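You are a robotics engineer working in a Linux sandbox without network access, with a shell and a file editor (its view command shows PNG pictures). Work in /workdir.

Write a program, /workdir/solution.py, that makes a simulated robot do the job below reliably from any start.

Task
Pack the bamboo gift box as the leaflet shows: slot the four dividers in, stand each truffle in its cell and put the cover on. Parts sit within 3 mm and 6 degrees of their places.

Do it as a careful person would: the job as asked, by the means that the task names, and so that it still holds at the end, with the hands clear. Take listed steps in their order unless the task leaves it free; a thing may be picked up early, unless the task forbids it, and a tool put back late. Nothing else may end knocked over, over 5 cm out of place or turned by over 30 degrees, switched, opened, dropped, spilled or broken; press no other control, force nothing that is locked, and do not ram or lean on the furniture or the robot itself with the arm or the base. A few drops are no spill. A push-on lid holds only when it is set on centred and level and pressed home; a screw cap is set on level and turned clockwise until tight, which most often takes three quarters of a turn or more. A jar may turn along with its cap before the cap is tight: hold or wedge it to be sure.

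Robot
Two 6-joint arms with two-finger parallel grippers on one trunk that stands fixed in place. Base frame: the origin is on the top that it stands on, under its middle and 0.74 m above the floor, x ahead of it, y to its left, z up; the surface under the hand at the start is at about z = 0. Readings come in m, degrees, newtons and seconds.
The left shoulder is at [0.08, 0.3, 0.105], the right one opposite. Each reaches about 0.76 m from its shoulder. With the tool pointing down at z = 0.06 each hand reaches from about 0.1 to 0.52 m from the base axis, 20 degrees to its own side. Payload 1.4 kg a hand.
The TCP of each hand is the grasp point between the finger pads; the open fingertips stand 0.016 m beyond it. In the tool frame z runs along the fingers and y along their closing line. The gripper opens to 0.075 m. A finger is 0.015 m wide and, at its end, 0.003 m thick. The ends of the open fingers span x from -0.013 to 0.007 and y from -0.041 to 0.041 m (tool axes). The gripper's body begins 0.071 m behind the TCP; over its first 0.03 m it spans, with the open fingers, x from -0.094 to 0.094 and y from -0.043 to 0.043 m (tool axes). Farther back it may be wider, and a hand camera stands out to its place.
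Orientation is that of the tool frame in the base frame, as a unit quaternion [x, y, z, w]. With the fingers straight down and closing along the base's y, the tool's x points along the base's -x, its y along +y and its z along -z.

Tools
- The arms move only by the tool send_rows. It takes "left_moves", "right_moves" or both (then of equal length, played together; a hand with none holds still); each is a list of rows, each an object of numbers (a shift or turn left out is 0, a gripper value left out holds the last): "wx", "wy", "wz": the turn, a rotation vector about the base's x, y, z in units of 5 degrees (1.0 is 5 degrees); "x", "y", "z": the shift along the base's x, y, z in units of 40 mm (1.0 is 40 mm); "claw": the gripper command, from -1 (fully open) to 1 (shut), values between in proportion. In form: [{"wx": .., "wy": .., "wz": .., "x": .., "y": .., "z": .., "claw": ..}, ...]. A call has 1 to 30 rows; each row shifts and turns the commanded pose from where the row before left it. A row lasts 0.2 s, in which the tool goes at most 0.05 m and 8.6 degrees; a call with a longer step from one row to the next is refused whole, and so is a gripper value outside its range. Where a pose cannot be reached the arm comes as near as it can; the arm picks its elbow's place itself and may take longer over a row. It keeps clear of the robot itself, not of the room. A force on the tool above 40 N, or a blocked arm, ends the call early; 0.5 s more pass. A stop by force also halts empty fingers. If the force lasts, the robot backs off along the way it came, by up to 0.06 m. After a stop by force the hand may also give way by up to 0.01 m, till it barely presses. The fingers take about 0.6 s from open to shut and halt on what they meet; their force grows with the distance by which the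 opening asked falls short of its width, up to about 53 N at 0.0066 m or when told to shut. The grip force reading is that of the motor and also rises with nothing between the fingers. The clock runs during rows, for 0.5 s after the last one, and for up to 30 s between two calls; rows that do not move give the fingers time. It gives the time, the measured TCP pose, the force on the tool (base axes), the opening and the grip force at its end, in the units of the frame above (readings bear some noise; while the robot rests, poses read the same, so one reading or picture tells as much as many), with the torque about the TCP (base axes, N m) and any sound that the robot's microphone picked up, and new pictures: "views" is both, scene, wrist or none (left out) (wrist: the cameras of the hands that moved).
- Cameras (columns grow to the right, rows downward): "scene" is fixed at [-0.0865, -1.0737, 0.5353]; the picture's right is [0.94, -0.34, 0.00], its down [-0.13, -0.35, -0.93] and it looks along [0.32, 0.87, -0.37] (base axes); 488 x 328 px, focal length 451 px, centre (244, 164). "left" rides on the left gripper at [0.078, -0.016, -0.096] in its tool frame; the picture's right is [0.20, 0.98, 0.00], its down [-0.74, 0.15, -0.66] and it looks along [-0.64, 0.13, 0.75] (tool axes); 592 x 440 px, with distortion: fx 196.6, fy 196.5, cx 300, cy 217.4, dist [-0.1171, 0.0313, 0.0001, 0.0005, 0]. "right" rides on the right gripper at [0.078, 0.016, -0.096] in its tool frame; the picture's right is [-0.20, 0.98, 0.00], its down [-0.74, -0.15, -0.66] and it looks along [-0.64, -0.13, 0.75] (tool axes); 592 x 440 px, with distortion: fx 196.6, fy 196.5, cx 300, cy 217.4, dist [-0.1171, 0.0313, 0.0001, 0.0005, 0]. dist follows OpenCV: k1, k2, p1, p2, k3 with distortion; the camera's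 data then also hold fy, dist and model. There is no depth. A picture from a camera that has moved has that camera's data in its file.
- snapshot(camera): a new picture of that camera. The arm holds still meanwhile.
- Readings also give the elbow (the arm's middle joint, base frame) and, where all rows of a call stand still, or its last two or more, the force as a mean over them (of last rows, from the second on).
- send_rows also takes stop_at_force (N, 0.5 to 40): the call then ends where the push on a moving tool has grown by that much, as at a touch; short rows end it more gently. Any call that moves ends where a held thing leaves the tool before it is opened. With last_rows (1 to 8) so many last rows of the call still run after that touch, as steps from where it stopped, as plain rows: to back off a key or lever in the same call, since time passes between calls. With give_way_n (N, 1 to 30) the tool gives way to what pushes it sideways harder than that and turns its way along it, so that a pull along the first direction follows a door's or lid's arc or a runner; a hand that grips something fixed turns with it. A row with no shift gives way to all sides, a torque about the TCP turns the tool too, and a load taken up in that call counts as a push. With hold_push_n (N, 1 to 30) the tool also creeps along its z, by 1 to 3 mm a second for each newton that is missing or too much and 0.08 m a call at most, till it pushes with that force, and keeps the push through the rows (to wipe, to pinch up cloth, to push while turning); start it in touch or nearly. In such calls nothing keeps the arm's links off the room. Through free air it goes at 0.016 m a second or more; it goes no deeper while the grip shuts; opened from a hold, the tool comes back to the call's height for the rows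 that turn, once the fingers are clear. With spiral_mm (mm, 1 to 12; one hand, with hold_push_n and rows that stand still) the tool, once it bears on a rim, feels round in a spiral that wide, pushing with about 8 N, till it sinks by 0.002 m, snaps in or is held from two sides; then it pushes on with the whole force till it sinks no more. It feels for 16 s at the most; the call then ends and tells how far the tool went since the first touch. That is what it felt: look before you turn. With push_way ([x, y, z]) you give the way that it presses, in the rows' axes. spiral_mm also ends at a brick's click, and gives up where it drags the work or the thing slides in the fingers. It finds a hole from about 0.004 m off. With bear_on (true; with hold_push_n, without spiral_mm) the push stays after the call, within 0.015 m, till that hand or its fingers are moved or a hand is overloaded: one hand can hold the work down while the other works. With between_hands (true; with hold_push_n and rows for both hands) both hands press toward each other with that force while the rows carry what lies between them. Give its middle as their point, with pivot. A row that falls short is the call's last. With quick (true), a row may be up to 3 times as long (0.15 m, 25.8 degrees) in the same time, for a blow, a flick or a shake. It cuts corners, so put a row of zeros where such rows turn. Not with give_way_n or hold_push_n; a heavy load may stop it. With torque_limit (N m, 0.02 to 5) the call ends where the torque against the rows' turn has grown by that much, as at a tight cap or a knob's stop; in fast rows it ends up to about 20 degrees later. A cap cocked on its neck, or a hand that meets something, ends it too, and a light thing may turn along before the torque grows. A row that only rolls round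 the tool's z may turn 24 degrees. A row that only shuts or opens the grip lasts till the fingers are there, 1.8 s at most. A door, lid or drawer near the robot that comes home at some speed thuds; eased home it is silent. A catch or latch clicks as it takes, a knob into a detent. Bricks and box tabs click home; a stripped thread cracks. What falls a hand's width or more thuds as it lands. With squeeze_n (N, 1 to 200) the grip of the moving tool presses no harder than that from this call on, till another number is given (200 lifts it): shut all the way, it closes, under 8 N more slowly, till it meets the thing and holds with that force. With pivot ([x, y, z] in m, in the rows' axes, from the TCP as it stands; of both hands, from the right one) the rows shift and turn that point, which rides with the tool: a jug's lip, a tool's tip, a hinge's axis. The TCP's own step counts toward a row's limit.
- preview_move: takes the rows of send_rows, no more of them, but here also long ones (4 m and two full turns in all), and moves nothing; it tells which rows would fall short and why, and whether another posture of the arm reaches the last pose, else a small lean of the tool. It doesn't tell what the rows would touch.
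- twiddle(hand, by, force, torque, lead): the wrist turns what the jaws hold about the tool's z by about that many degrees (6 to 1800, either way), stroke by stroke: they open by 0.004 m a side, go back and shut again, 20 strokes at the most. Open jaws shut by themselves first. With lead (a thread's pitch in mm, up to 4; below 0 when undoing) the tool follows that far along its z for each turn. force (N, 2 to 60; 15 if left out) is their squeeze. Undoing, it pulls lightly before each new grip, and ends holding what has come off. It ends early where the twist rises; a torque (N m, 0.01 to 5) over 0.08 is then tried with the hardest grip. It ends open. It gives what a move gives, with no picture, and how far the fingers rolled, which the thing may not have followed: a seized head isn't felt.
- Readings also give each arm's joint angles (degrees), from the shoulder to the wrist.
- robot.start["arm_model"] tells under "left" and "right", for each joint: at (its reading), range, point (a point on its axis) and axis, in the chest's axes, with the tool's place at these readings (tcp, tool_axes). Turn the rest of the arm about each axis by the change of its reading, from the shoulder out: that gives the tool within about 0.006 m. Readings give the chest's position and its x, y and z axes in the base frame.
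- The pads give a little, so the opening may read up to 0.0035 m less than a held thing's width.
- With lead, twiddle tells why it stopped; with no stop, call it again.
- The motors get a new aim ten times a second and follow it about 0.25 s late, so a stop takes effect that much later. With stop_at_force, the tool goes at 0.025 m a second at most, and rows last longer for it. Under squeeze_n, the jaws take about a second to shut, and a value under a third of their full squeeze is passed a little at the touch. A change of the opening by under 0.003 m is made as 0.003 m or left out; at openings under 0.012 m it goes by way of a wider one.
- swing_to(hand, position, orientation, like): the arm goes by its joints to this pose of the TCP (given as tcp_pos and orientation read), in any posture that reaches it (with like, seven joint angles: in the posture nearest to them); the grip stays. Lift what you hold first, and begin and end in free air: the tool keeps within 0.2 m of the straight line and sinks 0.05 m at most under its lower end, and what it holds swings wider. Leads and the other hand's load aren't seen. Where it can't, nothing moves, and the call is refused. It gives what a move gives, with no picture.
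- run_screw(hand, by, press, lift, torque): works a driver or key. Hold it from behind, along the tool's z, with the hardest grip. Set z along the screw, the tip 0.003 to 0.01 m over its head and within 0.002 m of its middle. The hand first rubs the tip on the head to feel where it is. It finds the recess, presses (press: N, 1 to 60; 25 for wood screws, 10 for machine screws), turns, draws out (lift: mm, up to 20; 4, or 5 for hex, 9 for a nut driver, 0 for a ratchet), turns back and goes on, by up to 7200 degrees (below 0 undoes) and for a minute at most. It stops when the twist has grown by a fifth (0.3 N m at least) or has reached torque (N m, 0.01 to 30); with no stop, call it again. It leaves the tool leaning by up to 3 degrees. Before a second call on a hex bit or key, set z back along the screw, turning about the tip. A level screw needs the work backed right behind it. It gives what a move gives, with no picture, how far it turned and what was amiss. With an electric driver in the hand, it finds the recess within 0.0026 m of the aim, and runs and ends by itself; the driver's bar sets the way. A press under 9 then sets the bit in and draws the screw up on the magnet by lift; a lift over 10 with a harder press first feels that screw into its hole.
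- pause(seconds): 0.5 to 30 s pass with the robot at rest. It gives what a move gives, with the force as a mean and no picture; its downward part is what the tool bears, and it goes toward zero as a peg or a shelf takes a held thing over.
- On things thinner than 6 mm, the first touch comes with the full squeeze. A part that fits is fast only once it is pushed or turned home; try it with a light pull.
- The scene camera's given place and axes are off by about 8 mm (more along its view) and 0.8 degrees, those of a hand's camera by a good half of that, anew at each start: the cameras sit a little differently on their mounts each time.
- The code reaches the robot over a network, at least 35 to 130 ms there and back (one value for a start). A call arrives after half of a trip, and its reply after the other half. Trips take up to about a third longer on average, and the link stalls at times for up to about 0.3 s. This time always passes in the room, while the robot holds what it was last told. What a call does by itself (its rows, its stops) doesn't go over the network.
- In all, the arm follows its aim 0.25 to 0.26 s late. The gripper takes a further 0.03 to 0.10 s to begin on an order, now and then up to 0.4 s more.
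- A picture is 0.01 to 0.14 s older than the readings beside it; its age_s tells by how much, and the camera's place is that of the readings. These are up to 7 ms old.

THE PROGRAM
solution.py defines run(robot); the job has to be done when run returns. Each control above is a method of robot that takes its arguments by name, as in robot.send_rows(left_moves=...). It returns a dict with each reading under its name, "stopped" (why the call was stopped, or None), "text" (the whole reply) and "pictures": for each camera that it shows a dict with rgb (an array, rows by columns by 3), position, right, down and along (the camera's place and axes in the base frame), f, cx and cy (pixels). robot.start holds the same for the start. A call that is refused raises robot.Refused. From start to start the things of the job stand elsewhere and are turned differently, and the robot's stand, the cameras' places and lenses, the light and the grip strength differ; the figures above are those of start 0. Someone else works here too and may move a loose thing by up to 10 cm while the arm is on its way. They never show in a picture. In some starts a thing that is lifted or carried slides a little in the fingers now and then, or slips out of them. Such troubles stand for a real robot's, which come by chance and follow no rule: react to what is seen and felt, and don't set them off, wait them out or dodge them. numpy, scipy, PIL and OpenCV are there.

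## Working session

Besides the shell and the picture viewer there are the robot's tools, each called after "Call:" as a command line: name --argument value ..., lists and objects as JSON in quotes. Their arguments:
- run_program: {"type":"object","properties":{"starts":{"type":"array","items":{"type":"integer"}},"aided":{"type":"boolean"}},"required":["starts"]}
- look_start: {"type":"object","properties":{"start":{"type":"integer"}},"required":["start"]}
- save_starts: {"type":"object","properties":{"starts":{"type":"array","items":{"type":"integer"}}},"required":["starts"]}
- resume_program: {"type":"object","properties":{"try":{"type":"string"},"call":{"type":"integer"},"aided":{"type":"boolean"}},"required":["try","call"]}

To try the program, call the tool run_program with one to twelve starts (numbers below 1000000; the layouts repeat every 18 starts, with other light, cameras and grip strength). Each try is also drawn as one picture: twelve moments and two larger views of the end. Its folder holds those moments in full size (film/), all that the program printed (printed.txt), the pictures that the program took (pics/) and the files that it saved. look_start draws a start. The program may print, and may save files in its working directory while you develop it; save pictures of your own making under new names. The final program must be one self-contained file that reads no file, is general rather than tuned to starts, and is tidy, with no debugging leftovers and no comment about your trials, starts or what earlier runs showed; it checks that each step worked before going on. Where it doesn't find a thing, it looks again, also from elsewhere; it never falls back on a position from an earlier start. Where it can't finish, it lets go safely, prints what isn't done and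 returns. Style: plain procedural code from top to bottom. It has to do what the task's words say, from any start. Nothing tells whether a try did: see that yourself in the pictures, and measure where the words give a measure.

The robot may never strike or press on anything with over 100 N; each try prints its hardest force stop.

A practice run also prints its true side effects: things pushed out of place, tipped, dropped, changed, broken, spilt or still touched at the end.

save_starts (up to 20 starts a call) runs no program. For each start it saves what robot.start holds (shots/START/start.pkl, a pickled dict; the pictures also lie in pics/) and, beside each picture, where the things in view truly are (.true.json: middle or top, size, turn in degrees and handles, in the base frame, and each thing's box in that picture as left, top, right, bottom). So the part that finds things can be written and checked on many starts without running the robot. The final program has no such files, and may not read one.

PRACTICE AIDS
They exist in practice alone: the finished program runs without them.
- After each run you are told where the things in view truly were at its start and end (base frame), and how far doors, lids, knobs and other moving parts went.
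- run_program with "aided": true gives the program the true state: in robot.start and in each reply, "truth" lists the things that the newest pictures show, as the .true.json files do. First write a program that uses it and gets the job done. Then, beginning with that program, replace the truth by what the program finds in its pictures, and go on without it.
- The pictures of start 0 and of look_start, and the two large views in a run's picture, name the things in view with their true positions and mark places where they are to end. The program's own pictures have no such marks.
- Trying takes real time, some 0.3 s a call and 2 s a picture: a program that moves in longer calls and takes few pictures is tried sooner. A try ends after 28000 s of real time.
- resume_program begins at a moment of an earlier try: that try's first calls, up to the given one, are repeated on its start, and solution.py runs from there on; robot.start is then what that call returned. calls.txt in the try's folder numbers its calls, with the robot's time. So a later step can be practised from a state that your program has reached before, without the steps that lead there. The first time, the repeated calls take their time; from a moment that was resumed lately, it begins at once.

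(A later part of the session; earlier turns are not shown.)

```bash
cd /workdir; sed -n 520,960p solution.py
```

```text
    """Along each normal: the strength of the expected step, and how much it looks like that step (0 to 1)."""
    across = pixels[:, None] + normals[:, None] * offsets[:, None]
    along = (normals[:, ::-1] * [1, -1])[:, None]
    tone = tones(np.mean([sample(picture["image"], across + along * k) for k in (-1, 0, 1)], 0))
    spacing, size = offsets[1] - offsets[0], norm(steps, axis=1)[:, None]
    change = gaussian_filter1d(tone, 0.6 / spacing, axis=1, order=1) / spacing
    strength = (change * steps[:, None]).sum(2) / size
    alike = np.clip((strength / (norm(change, axis=2) + 1e-6) - 0.5) / 0.3, 0, 1)
    return strength, alike * np.clip(strength / (tone[..., 0] + 0.15) / (0.12 * size), 0, 1)


def track(picture, guess, blocks, spread):
    """A thing's pose in the camera's frame near a guess, the share of its edges that fit, and the pose's weight."""
    blocks, pose, prior = np.array(blocks), guess, inv(spread)
    edges, chance = outline(blocks), np.random.default_rng(0)
    for scale in (1, 0.4, 0.15):
        points, pixels, normals, steps = visible_edges(picture, pose, blocks, edges)
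        if len(points) < 20:
            return pose, 0, np.zeros((6, 6))
        slopes, root = edge_slopes(picture, pose, points, normals), np.linalg.cholesky(spread) * scale
        reach = np.clip(2.5 * np.percentile(norm(slopes @ root, axis=1), 90), 4, 40).round()
        fits = edge_profiles(picture, pixels, normals, steps, np.arange(-reach, reach + 0.1, 0.5))[1]
        fits[:, [0, -1]] = 0
        so_far, middle, rows = untwist(inv(guess) @ pose), np.zeros(6), np.arange(len(points))
        for _ in range(7):
            blur = np.median(norm(slopes @ root, axis=1))
            soft = gaussian_filter1d(maximum_filter1d(fits, int(blur * 0.6) * 2 + 1, axis=1), 1 + blur * 0.4, axis=1)
            tries = middle + chance.standard_normal((1200, 6)) @ root.T
            scores = soft[rows, np.clip((tries @ slopes.T + reach) * 2 + 0.5, 0, 4 * reach).astype(int)].mean(1)
            best = tries[np.argsort(0.003 * ((tries + so_far) @ prior * (tries + so_far)).sum(1) - scores)[:40]]
            middle, root = best.mean(0), np.linalg.cholesky(1.3 * np.cov(best.T) + spread * (scale / 100) ** 2)
        pose = pose @ twist(middle)
    offsets = np.arange(-4, 4.1, 0.25)
    for _ in range(3):
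        points, pixels, normals, steps = visible_edges(picture, pose, blocks, edges)
        if len(points) < 20:
            return pose, 0, np.zeros((6, 6))
        strength, fits = edge_profiles(picture, pixels, normals, steps, offsets)
        peaks = (strength >= np.roll(strength, 1, 1)) & (strength >= np.roll(strength, -1, 1)) & (abs(offsets) < 2.6)
        scores, rows = peaks * strength * fits * np.exp(-offsets ** 2 / 6), np.arange(len(points))
        at = np.clip(scores.argmax(1), 1, len(offsets) - 2)
        low, top, high = (strength[rows, at + k] for k in (-1, 0, 1))
        quality = fits[rows, at] * (scores[rows, at] > 0)
        found = (offsets[at] + 0.125 * (low - high) / np.minimum(low - 2 * top + high, -1e-9)) * (quality > 0)
        slopes, so_far, step = edge_slopes(picture, pose, points, normals), untwist(inv(guess) @ pose), np.zeros(6)
        for _ in range(8):
            left = found - slopes @ step
            weighted = slopes.T * quality / (1 + (left / 0.6) ** 2) ** 2 / 1.5 ** 2
            step = np.linalg.solve(weighted @ slopes + prior, weighted @ found - prior @ so_far)
        pose = pose @ twist(step)
    return pose, np.mean((quality > 0.4) & (np.abs(left) < 1)), weighted @ slopes


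# ---------------------------------------------------------------- finding box, stand, cover, slate and leaflet

CELL = 3 * MM


def solids(name):
    """A thing's blocks, with all that stands in it by now."""
    if name in ("cover", "slate"):
        return COVER if name == "cover" else SLATE
    if name == "stand":
        return STAND + [strip_block(y, STAND_TOP - STRIP_HEIGHT) for y in WORLD["waiting"]]
    strips = [turned([strip_block((k % 2 - 0.5) * PITCH, FLOOR)], [k // 2])[0] for k in range(WORLD["slotted"])]
    places = [np.array(cell)[:, None] * PITCH / MM + (-12, 12) for cell in WORLD["filled"]]
    return BOX + strips + [block(x, y, (8, 34), OTHER) for x, y in places]


def evidence(name, colours):
    """From -1 to 1: how much colours look like that thing's."""
    warm, red = hues(colours)
    bright = colours.mean(-1)
    if name == "cover":
        return 2 * ramp(warm - 1.6 * red, 0.05, 0.3) * ramp(warm, 0.15, 0.4) * (bright > 0.12) - 1
    if name == "slate":
        return 2 * ramp(-warm, 0.1, 0.18) * ramp(bright, 1, 0.85) - 1
    if name == "leaflet":
        return 2 * ramp(-warm, 0.04, 0.12) * ramp(bright, 0.7, 0.9) - 1
    return 2 * ramp(red, 0.1, 0.2) * ramp(warm, 0.2, 0.4) * (bright > 0.12) - 1


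def template(name, yaw):
    """Weights for the evidence round a thing's middle (the leaflet: the middle of its foot), seen from above."""
    steps = np.arange(-85, 86) * CELL if name == "leaflet" else np.arange(-50, 51) * CELL
    x, y = (apply(shift(yaw=-yaw), np.stack(np.meshgrid(steps, steps, 0), -1))[:, :, 0, :2] / MM).transpose(2, 0, 1)
    side = np.maximum(abs(x), abs(y))
    if name == "box":
        inside, outside = side < 86, (side > 94) & (side < 112)
    elif name == "slate":
        inside, outside = side < 92, (side > 100) & (side < 125)
    elif name == "cover":
        inside, outside = abs(side - 82) < 4, abs(abs(side - 82) - 14) < 4
    elif name == "stand":
        inside = (abs(abs(x) - 50) < 7) & (abs(y) < 68) | (abs(x) < 50) & (abs(y) < 4)
        outside = (abs(abs(abs(x) - 50) - 22) < 9) & (abs(y) < 68) & (abs(y) > 12) | (abs(x) < 60) & (abs(abs(y) - 84) < 8)
    else:
        inside = (x > 0) & (x < 15) & (abs(y) < 210)
        outside = (x < 0) & (x > -20) & (abs(y) < 240) | (x > 0) & (x < 15) & (abs(abs(y) - 228) < 14)
    return (inside / inside.sum() - outside / outside.sum()).astype(np.float32) / 2


def search(name, pictures):
    """The likeliest places (score, x, y, yaw) of a thing in pictures."""
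    height = {"box": 17 * MM, "stand": 15 * MM, "cover": COVER_TOP, "slate": SLATE_TOP, "leaflet": 0}[name]
    total = count = 0
    for picture in pictures:
        camera = camera_of(picture)
        colours, good, places = from_above(picture, camera, height, (0.35, 0), 0.66, CELL)
        weight = good / norm(places - camera[:3, 3], axis=-1) ** 4
        total, count = total + weight * evidence(name, colours), count + weight
    seen = (total / (count + 10)).astype(np.float32)
    yaws = {"stand": np.arange(0, 180, 5), "leaflet": np.arange(-45, 46, 2)}.get(name, np.arange(0, 90, 4)) * DEG
    scores = np.array([cv2.filter2D(seen, -1, template(name, yaw), borderType=cv2.BORDER_CONSTANT) for yaw in yaws])
    best, found = scores.max(0), []
    for _ in range(3):
        at = np.unravel_index(best.argmax(), best.shape)
        found.append((best[at], *places[at][:2], yaws[scores[:, at[0], at[1]].argmax()]))
        best[norm(places - places[at], axis=-1) < 0.03] = -1
    return found


def sight(picture, name, spread=None):
    """Fits a thing near where it is expected, or farther off if it fits much better there; the filter learns from that.
    A surprise is put down to the thing having moved or, where that can't explain it, to the arm."""
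    guess, slope = expect(picture, name)
    expected = slope @ WORLD["spread"] @ slope.T
    spread = 2 * expected if spread is None else spread(guess, expected)
    seen, support, weight = track(picture, guess, solids(name), spread)
    enough = 0.3 if name == "box" and WORLD["cover"] == "on" else 0.5
    if support < (0.85 if name == "slate" else 0.7):
        farther = track(picture, guess, solids(name), spread + np.diag([6 * MM] * 3 + [2 * DEG] * 3) ** 2)
        if farther[1] > max(support, enough) + 0.1:
            seen, support, weight = farther
    if support < enough:
        return False
    before = WORLD["spread"].copy()
    if is_surprising(picture, name, seen, weight):
        loosen(name, 20 * MM, 10 * DEG)
    if is_surprising(picture, name, seen, weight):
        WORLD["spread"] = before
        doubt(picture["hand"], 0.5)
    learn(picture, name, seen, weight)
    return True


def spread_after_search(guess, expected):
    """A search fixes the thing's turn and the line of sight to it."""
    way = inv(guess)[:3, 3] / norm(guess[:3, 3])
    known = np.diag([0, 0, 0, 0, 0, (4 * DEG) ** -2])
    known[:3, :3] = (np.eye(3) - np.outer(way, way)) / (7 * MM) ** 2
    return inv(inv(2 * expected) + known)


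def discover(pictures, name):
    """Looks for a thing anywhere in these pictures; gives the one that shows it, or None."""
    state, spread, where = WORLD["state"], WORLD["spread"], PLACES[name]
    candidates = [(*found, k) for k, one in enumerate(pictures) for found in search(name, [one])]
    for score, x, y, yaw, k in sorted(candidates, reverse=True)[:4]:
        WORLD["state"], WORLD["spread"] = state.copy(), spread.copy()
        WORLD["state"][where] = x, y, 0, 0, 0, state[where][5] + wrap(yaw - state[where][5], np.pi / (1 if name == "stand" else 2))
        WORLD["spread"][where] = WORLD["spread"][:, where] = 0
        loosen(name, 0.1, 0.5)
        if score > 0.12 and sight(pictures[k], name, spread_after_search):
            WORLD["found"].add(name)
            return pictures[k]
    WORLD["state"], WORLD["spread"] = state, spread
    return None


def shown(picture, name):
    """The share of a thing that should be in the picture and near enough."""
    points = apply(expect(picture, name)[0], outline(np.array(solids(name)), 20 * MM)[0])
    return np.mean(in_view(picture, points)[1] & (norm(points, axis=1) < 0.42))


def study(pictures, name):
    """Learns a thing's place, and the arm's errors, from all pictures that show it."""
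    first = max(pictures, key=lambda one: shown(one, name))
    if not (name in WORLD["found"] and sight(first, name)):
        first = discover(pictures, name)
    for picture in sorted(pictures, key=lambda one: -shown(one, name)):
        if first and picture is not first and shown(picture, name) > 0.35:
            renew_play(picture["hand"])
            sight(picture, name)
    return first is not None


def look_about(hand):
    """A picture; where it shows the box or the slate, the arm's errors are learnt anew from them."""
    picture = look(hand)
    for name in ("box", "slate"):
        if name in WORLD["found"] and shown(picture, name) > 0.35:
            loosen(name, 0.3 * MM, 0.1 * DEG)
            sight(picture, name)
    return picture


def leaflet_at(x, y, yaw):
    """The leaflet leans back; its z runs up the sheet from the middle of its foot."""
    return shift(x, y, 0, yaw) @ twist([0, 0, 0, 0, 25 * DEG, 0])


def behind_leaflet(eye, points):
    eye, points = apply(inv(WORLD["leaflet"]), eye), apply(inv(WORLD["leaflet"]), points)
    crossing = eye + (points - eye) * np.clip(eye[0] / (eye[0] - points[..., :1] + 1e-9), 0, 1)
    return (points[..., 0] > -8 * MM) & (np.abs(crossing[..., 1]) < 0.225)


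# ---------------------------------------------------------------- seeing truffles
# A truffle is a dict of its kind, its middle and its axis (from foot to top).

KINDS = ("pink", "white", "dark")
HALF_HEIGHT, DOT = 14 * MM, 13.2 * MM
PROFILE = np.array([(12, -14), (13, -2), (12.3, 5), (11.2, 8.8), (8.6, 11.5), (4.5, 13.1), (2, 13.8)]) * MM
SKIN = np.array([(r * np.cos(a), r * np.sin(a), z) for r, z in PROFILE for a in np.arange(36) * 10 * DEG])
UP = np.array([0, 0, 1.0])
GRAIN, PATCH = 0.5 * MM, 76


def axis_for(tilt, yaw):
    return np.array([np.sin(tilt) * np.cos(yaw), np.sin(tilt) * np.sin(yaw), np.cos(tilt)])


LYING = [axis_for(tilt * DEG, yaw * DEG) for tilt, step in ((86, 15), (110, 20), (134, 30)) for yaw in range(0, 360, step)]


def tilt_of(axis):
    return np.arccos(np.clip(axis[2], -1, 1))


def is_lying(axis):
    return tilt_of(axis) > 50 * DEG


def along(axis, position):
    """A pose whose z runs along the axis and whose y is level."""
    return shift(*position, np.arctan2(axis[1], axis[0])) @ twist([0, 0, 0, 0, tilt_of(axis), 0])


def blur(image, mm):
    return cv2.GaussianBlur(image.astype(np.float32), (0, 0), mm)


def ring_mean(image, inner, outer):
    steps = np.arange(-int(outer), int(outer) + 1)
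    radius = np.hypot(*np.meshgrid(steps, steps))
    ring = ((radius >= inner) & (radius <= outer)).astype(np.float32)
    return cv2.filter2D(image.astype(np.float32), -1, ring / ring.sum())


def body_evidence(kind, colours, per_mm):
    """From 0 to 1: how much each place looks like that chocolate; the white one is a little creamier than the table round it."""
    (warm, red), bright = hues(colours), colours.mean(-1)
    if kind == "pink":
        return ramp(red, 0.15, 0.3) * ramp(red - warm, -0.05, 0.1)
    if kind == "dark":
        return ramp(bright, 0.55, 0.4) * ramp(warm, -0.15, -0.02) * ramp(warm - red, 0.3, 0.15) * ramp(red, 0.01, 0.06)
    pale = ramp(bright, 0.2, 0.42) * ramp(warm + 0.25 * ramp(bright, 1, 1.15), -0.06, 0.03) * ramp(red, 0.14, 0.07)
    cream = np.where(pale > 0.1, np.log(bright + 0.03) + 3 * warm, -0.4)
    return pale * (0.3 + 0.7 * ramp(blur(cream, per_mm) - cv2.blur(cream, (int(60 * per_mm),) * 2), 0.01, 0.13))


def dot_tone(kind, colours):
    """A tone in which the dot on that chocolate stands out, and how much the hue is like the dot's (0 to 1)."""
    (warm, red), green = hues(colours), np.log(colours[..., 1] + 0.03)
    if kind == "pink":
        return -2 * red, ramp(red, 0.19, 0.11) * ramp(warm, -0.22, -0.12)
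    if kind == "dark":
        return green, ramp(warm - red, 0.1, 0.28)
    return -0.7 * green, ramp(red, 0.06, 0.16)


def dot_evidence(kind, colours, per_mm):
    """From 0 to 1: how much each place looks like the dot, which stands out on nearly all sides."""
    tone, hue = dot_tone(kind, blur(colours, per_mm))
    steps = [(round(5 * per_mm * np.cos(a)), round(5 * per_mm * np.sin(a))) for a in np.arange(8) * 45 * DEG]
    return hue * ramp(tone - np.sort([np.roll(tone, step, (0, 1)) for step in steps], 0)[-3], 0.1, 0.4)


def patch_at(picture, point):
    """The picture as a camera would take it that looks straight at the point."""
    camera = camera_of(picture)
    distance = norm(point - camera[:3, 3])
    view = along((point - camera[:3, 3]) / distance, camera[:3, 3])
    steps = np.arange(-PATCH, PATCH + 1) * GRAIN
    pixels, good = in_view(picture, apply(inv(camera) @ view, np.stack(np.meshgrid(steps, steps, distance), -1)[:, :, 0]))
    colours = np.maximum(cv2.remap(picture["image"], pixels.astype(np.float32), None, cv2.INTER_CUBIC), 0)
    smooth = blur(colours, 0.7)
    mixed = np.dstack([smooth.mean(2), 1.5 * (smooth[..., 0] - smooth[..., 2]), 1.5 * (smooth[..., 0] - smooth[..., 1])])
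    change = np.stack(np.gradient(mixed, axis=(1, 0)), -1) * distance / picture["f"] / GRAIN
    return dict(view=view, distance=distance, colours=colours, good=good, change=change, level=smooth.mean(2) + 0.2)


def in_patch(patch, points):
    points = apply(inv(patch["view"]), points)
    return points[..., :2] / points[..., 2:] * patch["distance"] / GRAIN + PATCH


def contour(patch, middle, axis):
    """Points along a truffle's outline in the patch, and their outward normals."""
    hull = cv2.convexHull(in_patch(patch, apply(along(axis, middle), SKIN)).astype(np.float32))[:, 0]
    hull = np.vstack([hull, hull[:1]])
    length = np.r_[0, np.cumsum(norm(np.diff(hull, axis=0), axis=1))]
    points = np.transpose([np.interp(np.arange(48) / 48 * length[-1], length, column) for column in hull.T])
    normals = (np.roll(points, -1, 0) - np.roll(points, 1, 0))[:, ::-1] * [1, -1]
    return points, normals / norm(normals, axis=1, keepdims=True)


def facing(patch, axis):
    return -axis @ patch["view"][:3, 2]


def match_truffle(patch, kind, middle, axes, reach):
    """The best (score, middle, axis) among these axes and all places across the view within reach of the middle."""
    reach, ways = int(reach / GRAIN), np.array([(np.cos(a), np.sin(a)) for a in np.arange(12) * 15 * DEG])
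    steps = norm(patch["change"] @ ways.T, axis=2) / patch["level"][..., None]
    edges = np.where(patch["good"][..., None], ramp(steps - np.roll(steps, 6, 2), 0.008, 0.06), 0.25)
    edges = [blur(cv2.dilate(edges[..., k], np.ones((2, 2))), 1) for k in range(12)]
    body = blur(np.where(patch["good"], body_evidence(kind, patch["colours"], MM / GRAIN), 0.3), 1)
    dot = cv2.dilate(dot_evidence(kind, patch["colours"], MM / GRAIN) * patch["good"], np.ones((3, 3)))

    def mean_at(images, points):
        corners = np.clip(np.round(points).astype(int) - reach, 0, 2 * (PATCH - reach))
        return np.mean([image[v:v + 2 * reach + 1, u:u + 2 * reach + 1] for image, (u, v) in zip(images, corners)], 0)

    found = []
    for axis in axes:
        points, normals = contour(patch, middle, axis)
        turns = np.round(np.arctan2(normals[:, 1], normals[:, 0]) / (15 * DEG)).astype(int) % 12
        score = mean_at([edges[turn] for turn in turns], points) + 0.1 * (axis[2] == 1) - 0.03 * (axis[2] < 0)
        score += 0.5 * (mean_at([body] * 24, (points - 7 * normals)[::2]) - mean_at([body] * 24, (points + 7 * normals)[::2]))
        shows, must_show = ramp(facing(patch, axis), -0.1, 0.3), ramp(facing(patch, axis), 0.6, 0.75)
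        dotted = mean_at([dot], [in_patch(patch, middle + DOT * axis)])
        score += 0.5 * shows * dotted + 0.15 * (1 - shows) - 0.25 * must_show * ramp(dotted, 0.5, 0.1)
        v, u = np.unravel_index(score.argmax(), score.shape)
        found.append((score[v, u], middle + patch["view"][:3, :2] @ [u - reach, v - reach] * GRAIN, axis))
    return max(found, key=lambda one: one[0])


def dot_in(patch, kind, guess, reach=4 * MM):
    """The middle of the dot in the patch near a guessed point, or None."""
    places = np.stack(np.meshgrid(*[np.arange(2 * PATCH + 1)] * 2), -1)
    near = patch["good"] & (norm(places - in_patch(patch, guess), axis=2) * GRAIN < reach)
    fits = dot_evidence(kind, patch["colours"], MM / GRAIN) * near
    if fits.max() < 0.4:
        return None
    at, tone = places.reshape(-1, 2)[blur(fits, 2).argmax()], dot_tone(kind, patch["colours"])[0]
    for _ in range(3):
        radius = norm(places - at, axis=2) * GRAIN / MM
        ground, top = np.median(tone[(radius > 4.5) & (radius < 6)]), np.median(tone[radius < 2.5])
        share = ramp((tone - ground) / max(top - ground, 0.01), 0.35, 0.65) * (radius < 4.7)
        at = np.average(places.reshape(-1, 2), 0, share.ravel() + 1e-9)
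    return at


def at_height(patch, pixel, height):
    """The point of that height which shows at a pixel of the patch."""
    eye, way = patch["view"][:3, 3], patch["view"][:3, :3] @ np.r_[(pixel - PATCH) * GRAIN, patch["distance"]]
    return eye + way * (height - eye[2]) / way[2]


def in_box(point):
    return np.abs(apply(inv(place_of("box")), point)[:2]).max() < 78 * MM


def off_slate(point):
    """How far a point lies outside the slate, and in which direction."""
    local = apply(inv(place_of("slate")), point)[:2]
    out = np.sign(local) * np.maximum(np.abs(local) - SLATE_HALF, 0)
    return norm(out) if "slate" in WORLD["found"] else np.inf, np.arctan2(out[1], out[0]) + yaw_of(place_of("slate"))


def ways_to_tilt(point):
    """With its foot partly on the slate, a truffle tilts away from that."""
    distance, outward = off_slate(point)
    return [axis_for(20 * DEG, outward)] if 3 * MM < distance < 22 * MM else []


def ways_to_rest(point):
    return [UP] + LYING + ways_to_tilt(point)


def resting(patch, middle, axis):
    """The point on the line of sight to a truffle's middle where it rests on the box, the table, the slate or its edge."""
    pixel = in_patch(patch, middle)
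    on_slate = off_slate(at_height(patch, pixel, HALF_HEIGHT + SLATE_TOP / 2))[0] < 6 * MM
    ground = FLOOR if in_box(middle) else SLATE_TOP * (0.5 if 0.5 < axis[2] < 1 else on_slate)
    return at_height(patch, pixel, ground + (13 * MM if is_lying(axis) else HALF_HEIGHT))


def refine_truffle(patch, middle, axis, dot, turn):
    """Fits the middle, at its height, and the axis, within about that turn, to the outline and the dot."""
    start, x, offsets = along(axis, middle), np.zeros(5), np.arange(-4, 4.1, 0.5)
    pixel = patch["distance"] / 0.15

    def pose_for(x):
        return start @ twist(np.r_[x, 0])

    for _ in range(3):
        points, normals = contour(patch, pose_for(x)[:3, 3], pose_for(x)[:3, 2])
        across = points[:, None] + normals[:, None] * offsets[:, None]
        change = sample(patch["change"].reshape(*patch["good"].shape, 6), across).reshape(48, -1, 3, 2)
        steps = norm(np.einsum("nkcd,nd->nkc", change, normals), axis=2)
        rows, at = np.arange(48), 1 + (steps * np.exp(-offsets ** 2 / 24))[:, 1:-1].argmax(1)
        low, top, high = (steps[rows, at + k] for k in (-1, 0, 1))
        found = offsets[at] + np.clip(0.25 * (low - high) / np.minimum(low - 2 * top + high, -1e-9), -0.5, 0.5)
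        level, good = sample(np.dstack([patch["level"], patch["good"]]), across).transpose(2, 0, 1)
        weights = ramp(top / level[:, 8], 0.01, 0.08) * (good.min(1) > 0.9) / pixel

        def supports(x):
            return (in_patch(patch, apply(pose_for(x), SKIN)) @ normals.T).max(0)

        def misses(x):
            pose = pose_for(x)
            spot = [] if dot is None else (in_patch(patch, pose[:3, 3] + DOT * pose[:3, 2]) - dot) / (0.3 * pixel)
            return np.r_[(supports(x) - wanted) * weights / 1.2, spot, (pose[2, 3] - middle[2]) / (0.2 * MM), x[3:] / turn]

        wanted = supports(x) + found
        x = least_squares(misses, x, loss="soft_l1", f_scale=0.7, x_scale=[MM] * 3 + [0.1] * 2, max_nfev=8).x
    return pose_for(x)[:3, 3], pose_for(x)[:3, 2]


def see_truffle(picture, kind, near, reach=16 * MM, known=None):
    """The truffle of that kind near a place, or None. Its axis may be known already."""
    patch = patch_at(picture, near)
    score, middle, axis = match_truffle(patch, kind, near, ways_to_rest(near) if known is None else [known], reach)
    if score < 0.55:
        return None
    middle = resting(patch, middle, axis)
    patch = patch_at(picture, middle)
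    _, middle, axis = match_truffle(patch, kind, middle, ways_to_rest(middle) if known is None else [known], 5 * MM)
    middle = resting(patch, middle, axis)
    dot = dot_in(patch, kind, middle + DOT * axis) if facing(patch, axis) > 0.35 else None
    if known is None and not is_lying(axis):
        for tilted in ways_to_tilt(middle):
            halfway = (UP + tilted) / norm(UP + tilted)
            middle, free = refine_truffle(patch, resting(patch, middle + DOT * (axis - halfway), halfway), halfway, dot, 40 * DEG)
            axis = tilted if free[:2] @ tilted[:2] > 0.4 * tilted[:2] @ tilted[:2] else UP
            middle = resting(patch, middle, axis)
    if axis[2] == 1 and dot is not None:
```

```bash
cd /workdir; sed -n 960,1400p solution.py
```

```text
    if axis[2] == 1 and dot is not None:
        middle = at_height(patch, dot, middle[2] + DOT) - DOT * UP
    elif axis[2] == 1 or known is not None:
        middle = refine_truffle(patch, middle, axis, dot, 0.5 * DEG)[0]
    else:
        middle, axis = refine_truffle(patch, middle, axis, dot, (20 if is_lying(axis) else 4) * DEG)
    points, normals = contour(patch, middle, axis)
    body = body_evidence(kind, patch["colours"], MM / GRAIN) * patch["good"]
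    inner = sample(np.dstack([body, patch["good"]]), points - 8 * normals)
    score = match_truffle(patch, kind, middle, [axis], 1.5 * MM)[0]
    if score < 0.8 or inner[:, 0].sum() < 0.3 * inner[:, 1].sum() + 1:
        return None
    return dict(kind=kind, middle=middle, axis=axis, score=score)


def truffle_hints(picture):
    """Places in a picture that look somewhat like a truffle: (strength, kind, place)."""
    camera = camera_of(picture)
    colours, good, places = from_above(picture, camera, 20 * MM, camera[:2, 3], 0.3, 1.5 * MM)
    distance = norm(places - camera[:3, 3], axis=-1)
    good &= (distance < 0.38) & ~behind_leaflet(camera[:3, 3], places)
    good &= (norm(places[..., :2], axis=-1) > 0.06) & (places[..., 0] > 0.02)
    good &= np.abs(apply(inv(place_of("cover")), places)[..., :2]).max(-1) > 0.095
    good &= np.abs(apply(inv(place_of("stand")), places)[..., :2]).max(-1) > 0.078
    hints = []
    for kind in KINDS:
        body = body_evidence(kind, colours, 1 / 1.5) * good
        strength = ring_mean(body, 0, 6) - 1.3 * ring_mean(body, 14, 18)
        if kind == "white":
            strength = np.maximum(0.6 * strength, 1.2 * dot_evidence(kind, colours, 1 / 1.5) * (ring_mean(colours.mean(2), 4, 6) > 0.5))
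        strength = blur(strength * good, 1)
        peaks = (strength == cv2.dilate(strength, np.ones((17, 17)))) & (strength > 0.25)
        hints += [(value - far, kind, place - 3 * MM * UP)
                  for value, far, place in zip(strength[peaks], distance[peaks], places[peaks])]
    return hints


def spot_truffles(pictures):
    """All truffles that the pictures show, the surest first."""
    found = []
    hints = [(*hint, picture) for picture in pictures for hint in truffle_hints(picture)]
    for _, kind, place, picture in sorted(hints, key=lambda hint: -hint[0])[:150]:
        if any(norm(place - one["middle"]) < 22 * MM and one["score"] > 1.6 for one in found):
            continue
        truffle = see_truffle(picture, kind, place)
        if truffle and truffle["score"] > 1:
            rivals = [one for one in found if norm((truffle["middle"] - one["middle"])[:2]) < 21 * MM]
            if all(one["score"] < truffle["score"] for one in rivals):
                found = [one for one in found if not any(one is rival for rival in rivals)] + [truffle]
    return sorted(found, key=lambda one: -one["score"])


# ---------------------------------------------------------------- getting about

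HIGH, INNER = 0.09, 0.28
LOOKOUTS = {"left": [(0.4, 15), (0.4, -20), (0.4, -58), (0.2, -85), (0.2, -42), (0.2, 5)],
            "right": [(0.4, -25), (0.4, 5), (0.4, 35), (0.4, 65), (0.19, 75), (0.19, 35), (0.19, -5), (0.19, -50)]}


def hand_points(poses, width):
    """Points on the outside of the fingers, the gripper's body and the wrist, for a tool pose or a list of them."""
    points = [(x, y, z) for x in (-94, 0, 94) for y in (-65, 0, 65) for z in (-100, -180)]
    points += [(x, y, -65) for x in (-94, -70, -47, 0, 47, 70, 94) for y in range(-60, 61, 20)]
    for z in (16, 13, 10, 7, 4, 0, -5, -12, -20, -32, -48):
        back, thick = (np.interp(-z, (-16, 4, 24, 48), sizes) for sizes in ((-7, -27, -47, -94), (3, 10, 17, 29)))
        points += [(x, side * (width / MM / 2 + y), z) for x in np.linspace(back, 6, 4 + (z < -10) * 2)
                   for y in (0, thick) for side in (-1, 1)]
    return np.array(points) * MM @ poses[..., :3, :3].swapaxes(-1, -2) + poses[..., None, :3, 3]


def gap_to(blocks, place, points):
    points, blocks = apply(inv(place), points)[..., None, :], np.array(blocks)
    return np.maximum(blocks[:, :3] - points, points - blocks[:, 3:6]).max(-1).min(-1)


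def leaflet_gap(points):
    return gap_to([block((-12, 200), (-225, 225), (-100, 320), OTHER)], WORLD["leaflet"], points)


def around(hand, radius, bearing, height):
    """The tool pointing down at that distance and bearing from the arm's base."""
    x, y = ARMS[hand]["base"][:2] + radius * np.array([np.cos(bearing), np.sin(bearing)])
    return pointing((x, y, height), bearing)


def radius_of(hand, point):
    return norm(point[..., :2] - ARMS[hand]["base"][:2], axis=-1)


def nearer_hand(point):
    return min(HANDS, key=lambda hand: radius_of(hand, point))


def raised(pose, height):
    return shift(z=max(0, height - pose[2, 3])) @ pose


def drawn_in(hand, pose):
    outward = (pose[:3, 3] - ARMS[hand]["base"])[:2]
    return shift(*outward * min(0, INNER / norm(outward) - 1)) @ pose


def rise(hand, height=HIGH):
    tool = tool_pose(hand)
    if tool[2, 3] < height - 0.01:
        move(hand, eased(hand, raised(tool, height)), stride=20 * MM)


def swing(hand, goal, height):
    """Goes over everything to a place above the goal; by way of the inside where the leaflet is near the way."""
    rise(hand, height)
    stops = [eased(hand, raised(goal, height))]
    poses = way_to(hand, ARMS[hand]["angles"], solve(hand, stops[0])[0][0], 15 * MM)
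    gaps = leaflet_gap(hand_points(poses, ARMS[hand]["width"])).min(1)
    if gaps.min() < min(35 * MM, gaps[0], gaps[-1]) - 8 * MM:
        stops[:0] = [eased(hand, drawn_in(hand, pose)) for pose in (tool_pose(hand), stops[0])]
    for stop in stops:
        if not move(hand, stop):
            raise Trouble("the %s arm was stopped on its way" % hand)


def park(hand):
    if not ARMS[hand].get("parked"):
        swing(hand, around(hand, 0.25, np.sign(ARMS[hand]["base"][1]) * 50 * DEG, 0.12), HIGH)
        ARMS[hand]["parked"] = True


def travel(hand, goal, height=HIGH):
    """Goes to a place above the goal, with the other arm out of the way."""
    park(HANDS[hand == "left"])
    ARMS[hand]["parked"] = False
    swing(hand, goal, height)


def look_out(hand, radius, bearing, height):
    """Goes to look down from that place, or from as far out toward it as the leaflet leaves room."""
    while radius > 0.2 and leaflet_gap(hand_points(around(hand, radius, bearing, height), 75 * MM)).min() < 10 * MM:
        radius -= 0.01
    travel(hand, around(hand, radius, bearing, height))


def survey(hand):
    """Pictures of all the table within the arm's reach, each time from somewhat other places."""
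    arm, pictures = ARMS[hand], []
    arm["surveys"] = arm.get("surveys", -1) + 1
    aside = np.sign(arm["base"][1]) * (0, 16, 8)[arm["surveys"] % 3]
    for radius, bearing in LOOKOUTS[hand]:
        look_out(hand, radius, (bearing + aside) * DEG, 0.13)
        pictures.append(look(hand))
    return pictures


def locate(hand, name):
    """Takes a picture and brings the thing's place up to date."""
    loosen(name, 0.7 * MM, 0.3 * DEG)
    picture = look(hand)
    if not (sight(picture, name) or discover([picture], name)):
        raise Trouble("the %s is not to be seen" % name)
    return picture


def visit(hand, name):
    """Looks at a thing from above; if it isn't there, looks for it all over the table."""
    for _ in range(3):
        place = place_of(name)[:3, 3]
        look_out(hand, np.clip(radius_of(hand, place), 0.2, 0.42), bearing_of(hand, place), 0.125)
        try:
            picture = locate(hand, name)
        except Trouble:
            discover(survey(hand), name)
            continue
        if norm(place_of(name)[:3, 3] - place) < 0.03:
            return picture
    raise Trouble("the %s is not to be found" % name)


def close_in(hand, name, relative, within, stride=15 * MM):
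    """Moves to a pose given in a thing's frame, looking and correcting till the tool is there."""
    for _ in range(5):
        before = place_of(name)
        if not move(hand, before @ relative, within, stride):
            raise Trouble("the %s hand met something" % hand)
        picture = locate(hand, name)
        if norm((place_of(name) - before)[:3, 3]) > 15 * MM or abs(yaw_of(inv(before) @ place_of(name))) > 12 * DEG:
            raise Trouble("the %s has moved" % name)
        if off_by(hand, place_of(name) @ relative) < within or presses(hand):
            break
    if off_by(hand, place_of(name) @ relative) > within + 3 * MM:
        raise Trouble("the %s hand doesn't get to its place at the %s" % (hand, name))
    return picture


# ---------------------------------------------------------------- holding

def take(hand, what, sizes, squeeze, width=0):
    """Shuts the fingers, no farther than that width, on a thing whose size lies between the two given."""
    WORLD["taken"] = dict(hand=hand, what=what, sizes=sizes, pose=tool_pose(hand))
    grip(hand, width, squeeze_n=squeeze)


def holding():
    """Whether the fingers bear on the thing that they took; a low reading of their force is taken again."""
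    taken = WORLD["taken"]
    for _ in range(3 if taken else 0):
        arm = ARMS[taken["hand"]]
        if taken["sizes"][0] < arm["width"] < taken["sizes"][1] and arm["force"] > 0.6:
            return True
        send(taken["hand"], [{"x": 0.0}])
    return False


def check_hold():
    if not holding():
        raise Trouble("the %s isn't between the fingers" % WORLD["taken"]["what"])


def let_go(hand, width):
    grip(hand, width)
    WORLD["taken"] = None


def insist(step, hand, height=HIGH):
    """Tries a step at the box up to five times, as long as the hand holds its thing."""
    for tries_left in (4, 3, 2, 1, 0):
        try:
            return step()
        except Trouble as trouble:
            if not (tries_left and holding()):
                raise
            print("Trying again, as", trouble)
            rise(hand, height)
            visit(hand, "box")


def give_back():
    """Sets a thing that is still in the fingers down where it came from, and lifts the hands clear."""
    taken = WORLD["taken"]
    if holding():
        hand, pose = taken["hand"], taken["pose"]
        if off_by(hand, pose) > 10 * MM:
            for stop in (drawn_in(hand, pose), pose):
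                travel(hand, stop, max(HIGH, pose[2, 3] + 0.06))
            move(hand, eased(hand, shift(z=25 * MM) @ pose), MM)
            move(hand, shift(z=8 * MM) @ pose, MM, 6 * MM)
        move(hand, shift(z=MM) @ pose, stride=4 * MM)
    if taken:
        let_go(taken["hand"], max(15 * MM, ARMS[taken["hand"]]["width"] + 8 * MM))
    for hand in HANDS:
        rise(hand)


# ---------------------------------------------------------------- choosing how to take a thing and set it down

def room_at(points, but=None):
    """How far points are from all that stands on the table, but for one thing."""
    gaps = [norm(points[..., :2], axis=-1) - np.where(points[..., 2] < 0.06, 0.062, 0.045),
            leaflet_gap(points), gap_to(solids("box"), place_of("box"), points), gap_to(SLATE, place_of("slate"), points)]
    if but != "stand":
        gaps.append(gap_to([block((-78, 78), (-72, 72), (0, 32 if WORLD["waiting"] else 22), OTHER)], place_of("stand"), points))
    if but != "cover":
        gaps.append(gap_to([block((-88, 88), (-88, 88), (0, 44), OTHER), block((-14, 14), (-14, 14), (0, 64), OTHER)],
                           place_of("cover"), points))
    gaps += [norm(points - one["middle"], axis=-1) - 18 * MM for one in WORLD["loose"] if one is not but]
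    return np.min(gaps, 0)


def awkwardness(hand, poses, way, width, but=None, floor=0.0):
    """A cost for each tool pose, which is come at from the pose that way(poses) gives; infinite where it can't be done."""
    poses = np.array(poses)
    angles, margin = solve(hand, poses)
    margin = np.minimum(margin, solve(hand, way(poses))[1])
    cost, fit = np.full(len(poses), np.inf), margin > 2 * DEG
    if fit.any():
        points = hand_points(np.array([poses[fit], way(poses[fit])]), width)
        room = np.minimum(room_at(points, but), points[..., 2] - floor).min((0, 2))
        cost[fit] = (np.arccos(np.clip(-poses[fit, 2, 2], -1, 1)) / (20 * DEG) + np.abs(angles[fit, 5]) / (180 * DEG)
                     + 2 * ramp(margin[fit], 12 * DEG, 0) + ramp(radius_of(hand, poses[fit, :3, 3]), 0.4, 0.5)
                     + 2 * ramp(room, 8 * MM, 0) + 10 * ramp(room, 0, -2 * MM))
        cost[fit] = np.where(room > -2 * MM, cost[fit], np.inf)
    return cost


def from_over(poses):
    return shift(z=28 * MM) @ poses


def from_behind(poses):
    return poses @ shift(z=-35 * MM)


def can_get_to(hand, goal):
    """Asks the robot whether the arm gets there, and a little lower, without meeting the robot itself."""
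    park(HANDS[hand == "left"])
    arm = ARMS[hand]
    poses = way_to(hand, arm["angles"], solve(hand, shift(z=-5 * MM) @ goal)[0][0] + arm["sag"], 35 * MM)[::-4][::-1]
    rows = rows_along(np.concatenate([[links(hand, arm["aim"], true=False)[-1]], poses]))
    return "last pose" not in WORLD["robot"].preview_move(**{hand + "_moves": rows})["text"]


def easiest(costs, what):
    """Where in an array of costs the least one lies."""
    costs = np.array(costs)
    if not np.isfinite(costs.min()):
        raise Trouble("there is no way to " + what)
    return np.unravel_index(costs.argmin(), costs.shape)


# ---------------------------------------------------------------- the dividers
# A divider's frame lies in the middle of its top edge, with x along it.

STRIP_LEANS = np.array([0, 10, 20, 30]) * DEG
JIGGLE = np.array([(0, 0, 21), (0.8, -0.5, 20.3), (-0.8, 0.5, 19.7), (1.3, 0.6, 19.1), (-1.3, -0.6, 18.5), (0, 0, 17.9),
                   (0.8, 0.5, 17.2), (-0.8, -0.5, 16.5), (1.5, -0.8, 15.8), (-1.5, 0.8, 15.1), (2, 0, 14.4), (-1.8, 0, 13.6),
                   (0.5, -1.2, 12.6), (0, 1, 11.4)]) * MM
JIGGLE_HOME = np.array([(0.8, -0.4, 8), (-0.8, 0.4, 6), (0, 0, 3), (0, 0, -0.5)]) * MM


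def strip_hold(lean):
    return pointing((-3 * MM, 0, -12 * MM), 0, lean) @ shift(z=-16 * MM)


def either_end(seat):
    return np.array([seat, seat @ shift(yaw=np.pi)])


def strip_costs(hand, name, seat, hold):
    return awkwardness(hand, place_of(name) @ either_end(seat) @ hold, from_over, 12 * MM, name)


def notch_evidence(picture, y):
    """How much the top edge of a divider in the stand differs from itself where its notches would be."""
    points = [[(side * (PITCH / 2 + step) + x, y, STAND_TOP) for x in (-MM, 0, MM)] for step in (-9 * MM, 0, 9 * MM) for side in (-1, 1)]
    pixels, good = in_view(picture, apply(expect(picture, "stand")[0], points))
    inner, notch, outer = np.log(sample(picture["image"], pixels).mean(1) + 0.03).reshape(3, 2, 3)
    good = good.reshape(3, 2, 3).all((0, 2))
    return np.minimum(norm(notch - inner, axis=1), norm(notch - outer, axis=1)) @ good / max(good.sum(), 1)


def held_strip(picture, hold):
    """The tool's pose in the frame of the divider that it holds over the box, where its near end shows against the wood."""
    camera, cell = hold @ ARMS[picture["hand"]]["eye"], 0.25 * MM
    colours, _, places = from_above(picture, camera, 0, (-STRIP_HALF, 0), 30 * MM, cell)
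    corners = np.array([(x, y, z) for x in (-STRIP_HALF, 0) for y in (-1.5 * MM, 1.5 * MM) for z in (0, -STRIP_HEIGHT)])
    corners += (camera[:3, 3] - corners) * corners[:, 2:] / (corners[:, 2:] - camera[2, 3])
    hull = cv2.convexHull(((corners - places[0, 0])[:, :2] / cell).round().astype(np.int32))
    shape = blur(cv2.fillConvexPoly(np.zeros(colours.shape[:2], np.uint8), hull, 1), 2)
    warm, red = hues(colours[84:157])
    fits = cv2.matchTemplate(ramp(red, 0.2, 0.07) * ramp(warm, 0.03, 0.12), shape[96:145, 96:168], cv2.TM_CCOEFF_NORMED)
    if fits.max() < 0.55:
        raise Trouble("the divider isn't to be seen in the hand")
    aside, along_it = (np.unravel_index(fits.argmax(), fits.shape) - np.array([12, 96])) * cell
    return shift(0.5 * MM - along_it, -0.5 * aside, 0, 0.35 * aside / STRIP_HALF) @ hold


def strip_rise(picture, seat):
    """How far a divider's pale top edge stands above its seat, toward either end."""
    heights, pose = np.arange(-12, 26, 0.5) * MM, expect(picture, "box")[0] @ seat
    points = [[[((x + step) * MM, 0, z) for step in range(-8, 9, 2)] for z in heights] for x in (-44, 44)]
    wood = ramp(hues(sample(picture["image"], project(picture, apply(pose, points))))[1], 0, 0.2).mean(2)
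    steps, eye = gaussian_filter1d(wood, 3, order=1, mode="nearest"), inv(pose)[:3, 3]
    if steps.max(1).min() < 0.015:
        raise Trouble("a divider is neither in the stand nor in its slots")
    return heights[steps.argmax(1)] - 1.5 * MM * eye[2] / abs(eye[1])


def view_strip(hand, seat):
    """Looks at a divider in the box from the side."""
    views = np.array([seat @ pointing((0, 0, 60 * MM), yaw * DEG) for yaw in (70, 90, 110, -70, -90, -110)])
    views = np.array([eased(hand, view) for view in place_of("box") @ views])
    travel(hand, views[easiest(awkwardness(hand, views, np.copy, 15 * MM), "look at the divider")], 0.08)
    return locate(hand, "box")


def lift_strip(hand, name, rest, seat):
    """Takes a divider from the stand or the box, and gives the tool's pose in its frame."""
    lean, end = easiest([strip_costs(hand, name, rest, hold) + strip_costs(hand, "box", seat, hold).min()
                         for hold in map(strip_hold, STRIP_LEANS)], "carry a divider to its slots")
    hold = strip_hold(STRIP_LEANS[lean])
    grasp = either_end(rest)[end] @ hold
    travel(hand, place_of(name) @ grasp)
    grip(hand, 19 * MM)
    close_in(hand, name, shift(z=22 * MM) @ grasp, 1.5 * MM)
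    close_in(hand, name, grasp, MM, 6 * MM)
    take(hand, "divider", (1.2 * MM, 4.5 * MM), 200)
    check_hold()
    move(hand, shift(z=15 * MM) @ tool_pose(hand), stride=6 * MM)
    loosen(name, 2 * MM, DEG)
    rise(hand)
    check_hold()
    return hold


def level_strip(hand, goal):
    """A divider that caught on a wall has turned in the fingers; pressed on the walls beside its slots, it comes level."""
    move(hand, shift(z=34 * MM) @ goal, stride=6 * MM)
    aside = shift(*12 * MM * goal[:3, 1])
    for height in (34, 24, 20, 17, 15, 13, 11):
        if height > 16 or not presses(hand):
            move(hand, shift(z=height * MM) @ aside @ goal, stride=4 * MM)


def slot_in(hand, seat, hold):
    """Lowers the divider that the hand holds into its slots in the box, jiggling it as its ends enter them."""
    seat = either_end(seat)[easiest(strip_costs(hand, "box", seat, hold), "reach the divider's slots")]
    travel(hand, place_of("box") @ seat @ hold)
    locate(hand, "box")
    hold = held_strip(close_in(hand, "box", seat @ shift(z=36 * MM) @ hold, 1.5 * MM), hold)
    close_in(hand, "box", seat @ shift(z=23 * MM) @ hold, 0.8 * MM, 6 * MM)
    for offset in JIGGLE:
        move(hand, place_of("box") @ seat @ shift(*offset) @ hold, stride=3 * MM)
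    check_hold()
    close_in(hand, "box", seat @ shift(z=10 * MM) @ hold, 1.5 * MM, 4 * MM)
    for offset in JIGGLE_HOME:
        if not presses(hand):
            move(hand, place_of("box") @ seat @ shift(*offset) @ hold, stride=3 * MM)
    if (tool_pose(hand) - seat @ hold)[2, 3] > 6.5 * MM:
        level_strip(hand, place_of("box") @ seat @ hold)
        raise Trouble("the divider doesn't go down into its slots")
    let_go(hand, 15 * MM)
    move(hand, shift(z=25 * MM) @ tool_pose(hand), stride=6 * MM)
    loosen("box", 2 * MM, DEG)


def put_divider():
    """The first two dividers go in with their notches up, the other two across them."""
    k, hand = WORLD["slotted"], nearer_hand(place_of("stand")[:3, 3])
    seat = shift(yaw=k // 2 * np.pi / 2) @ shift(0, (k % 2 - 0.5) * PITCH, RIM)
    if len(WORLD["waiting"]) + k == len(STAND_SLOTS):
        picture = visit(hand, "stand")
        y = max(WORLD["waiting"], key=lambda y: notch_evidence(picture, y))
        hold = lift_strip(hand, "stand", shift(0, y, STAND_TOP), seat)
        WORLD["waiting"].remove(y)
        try:
            insist(lambda: slot_in(hand, seat, hold), hand)
        except Trouble:
            WORLD["waiting"] += [y] * holding()
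            raise
    for allowed in (2.5 * MM, 3.5 * MM, 5 * MM):
        rise_now = strip_rise(view_strip(hand, seat), seat).mean()
        if rise_now < allowed:
            WORLD["slotted"] += 1
```

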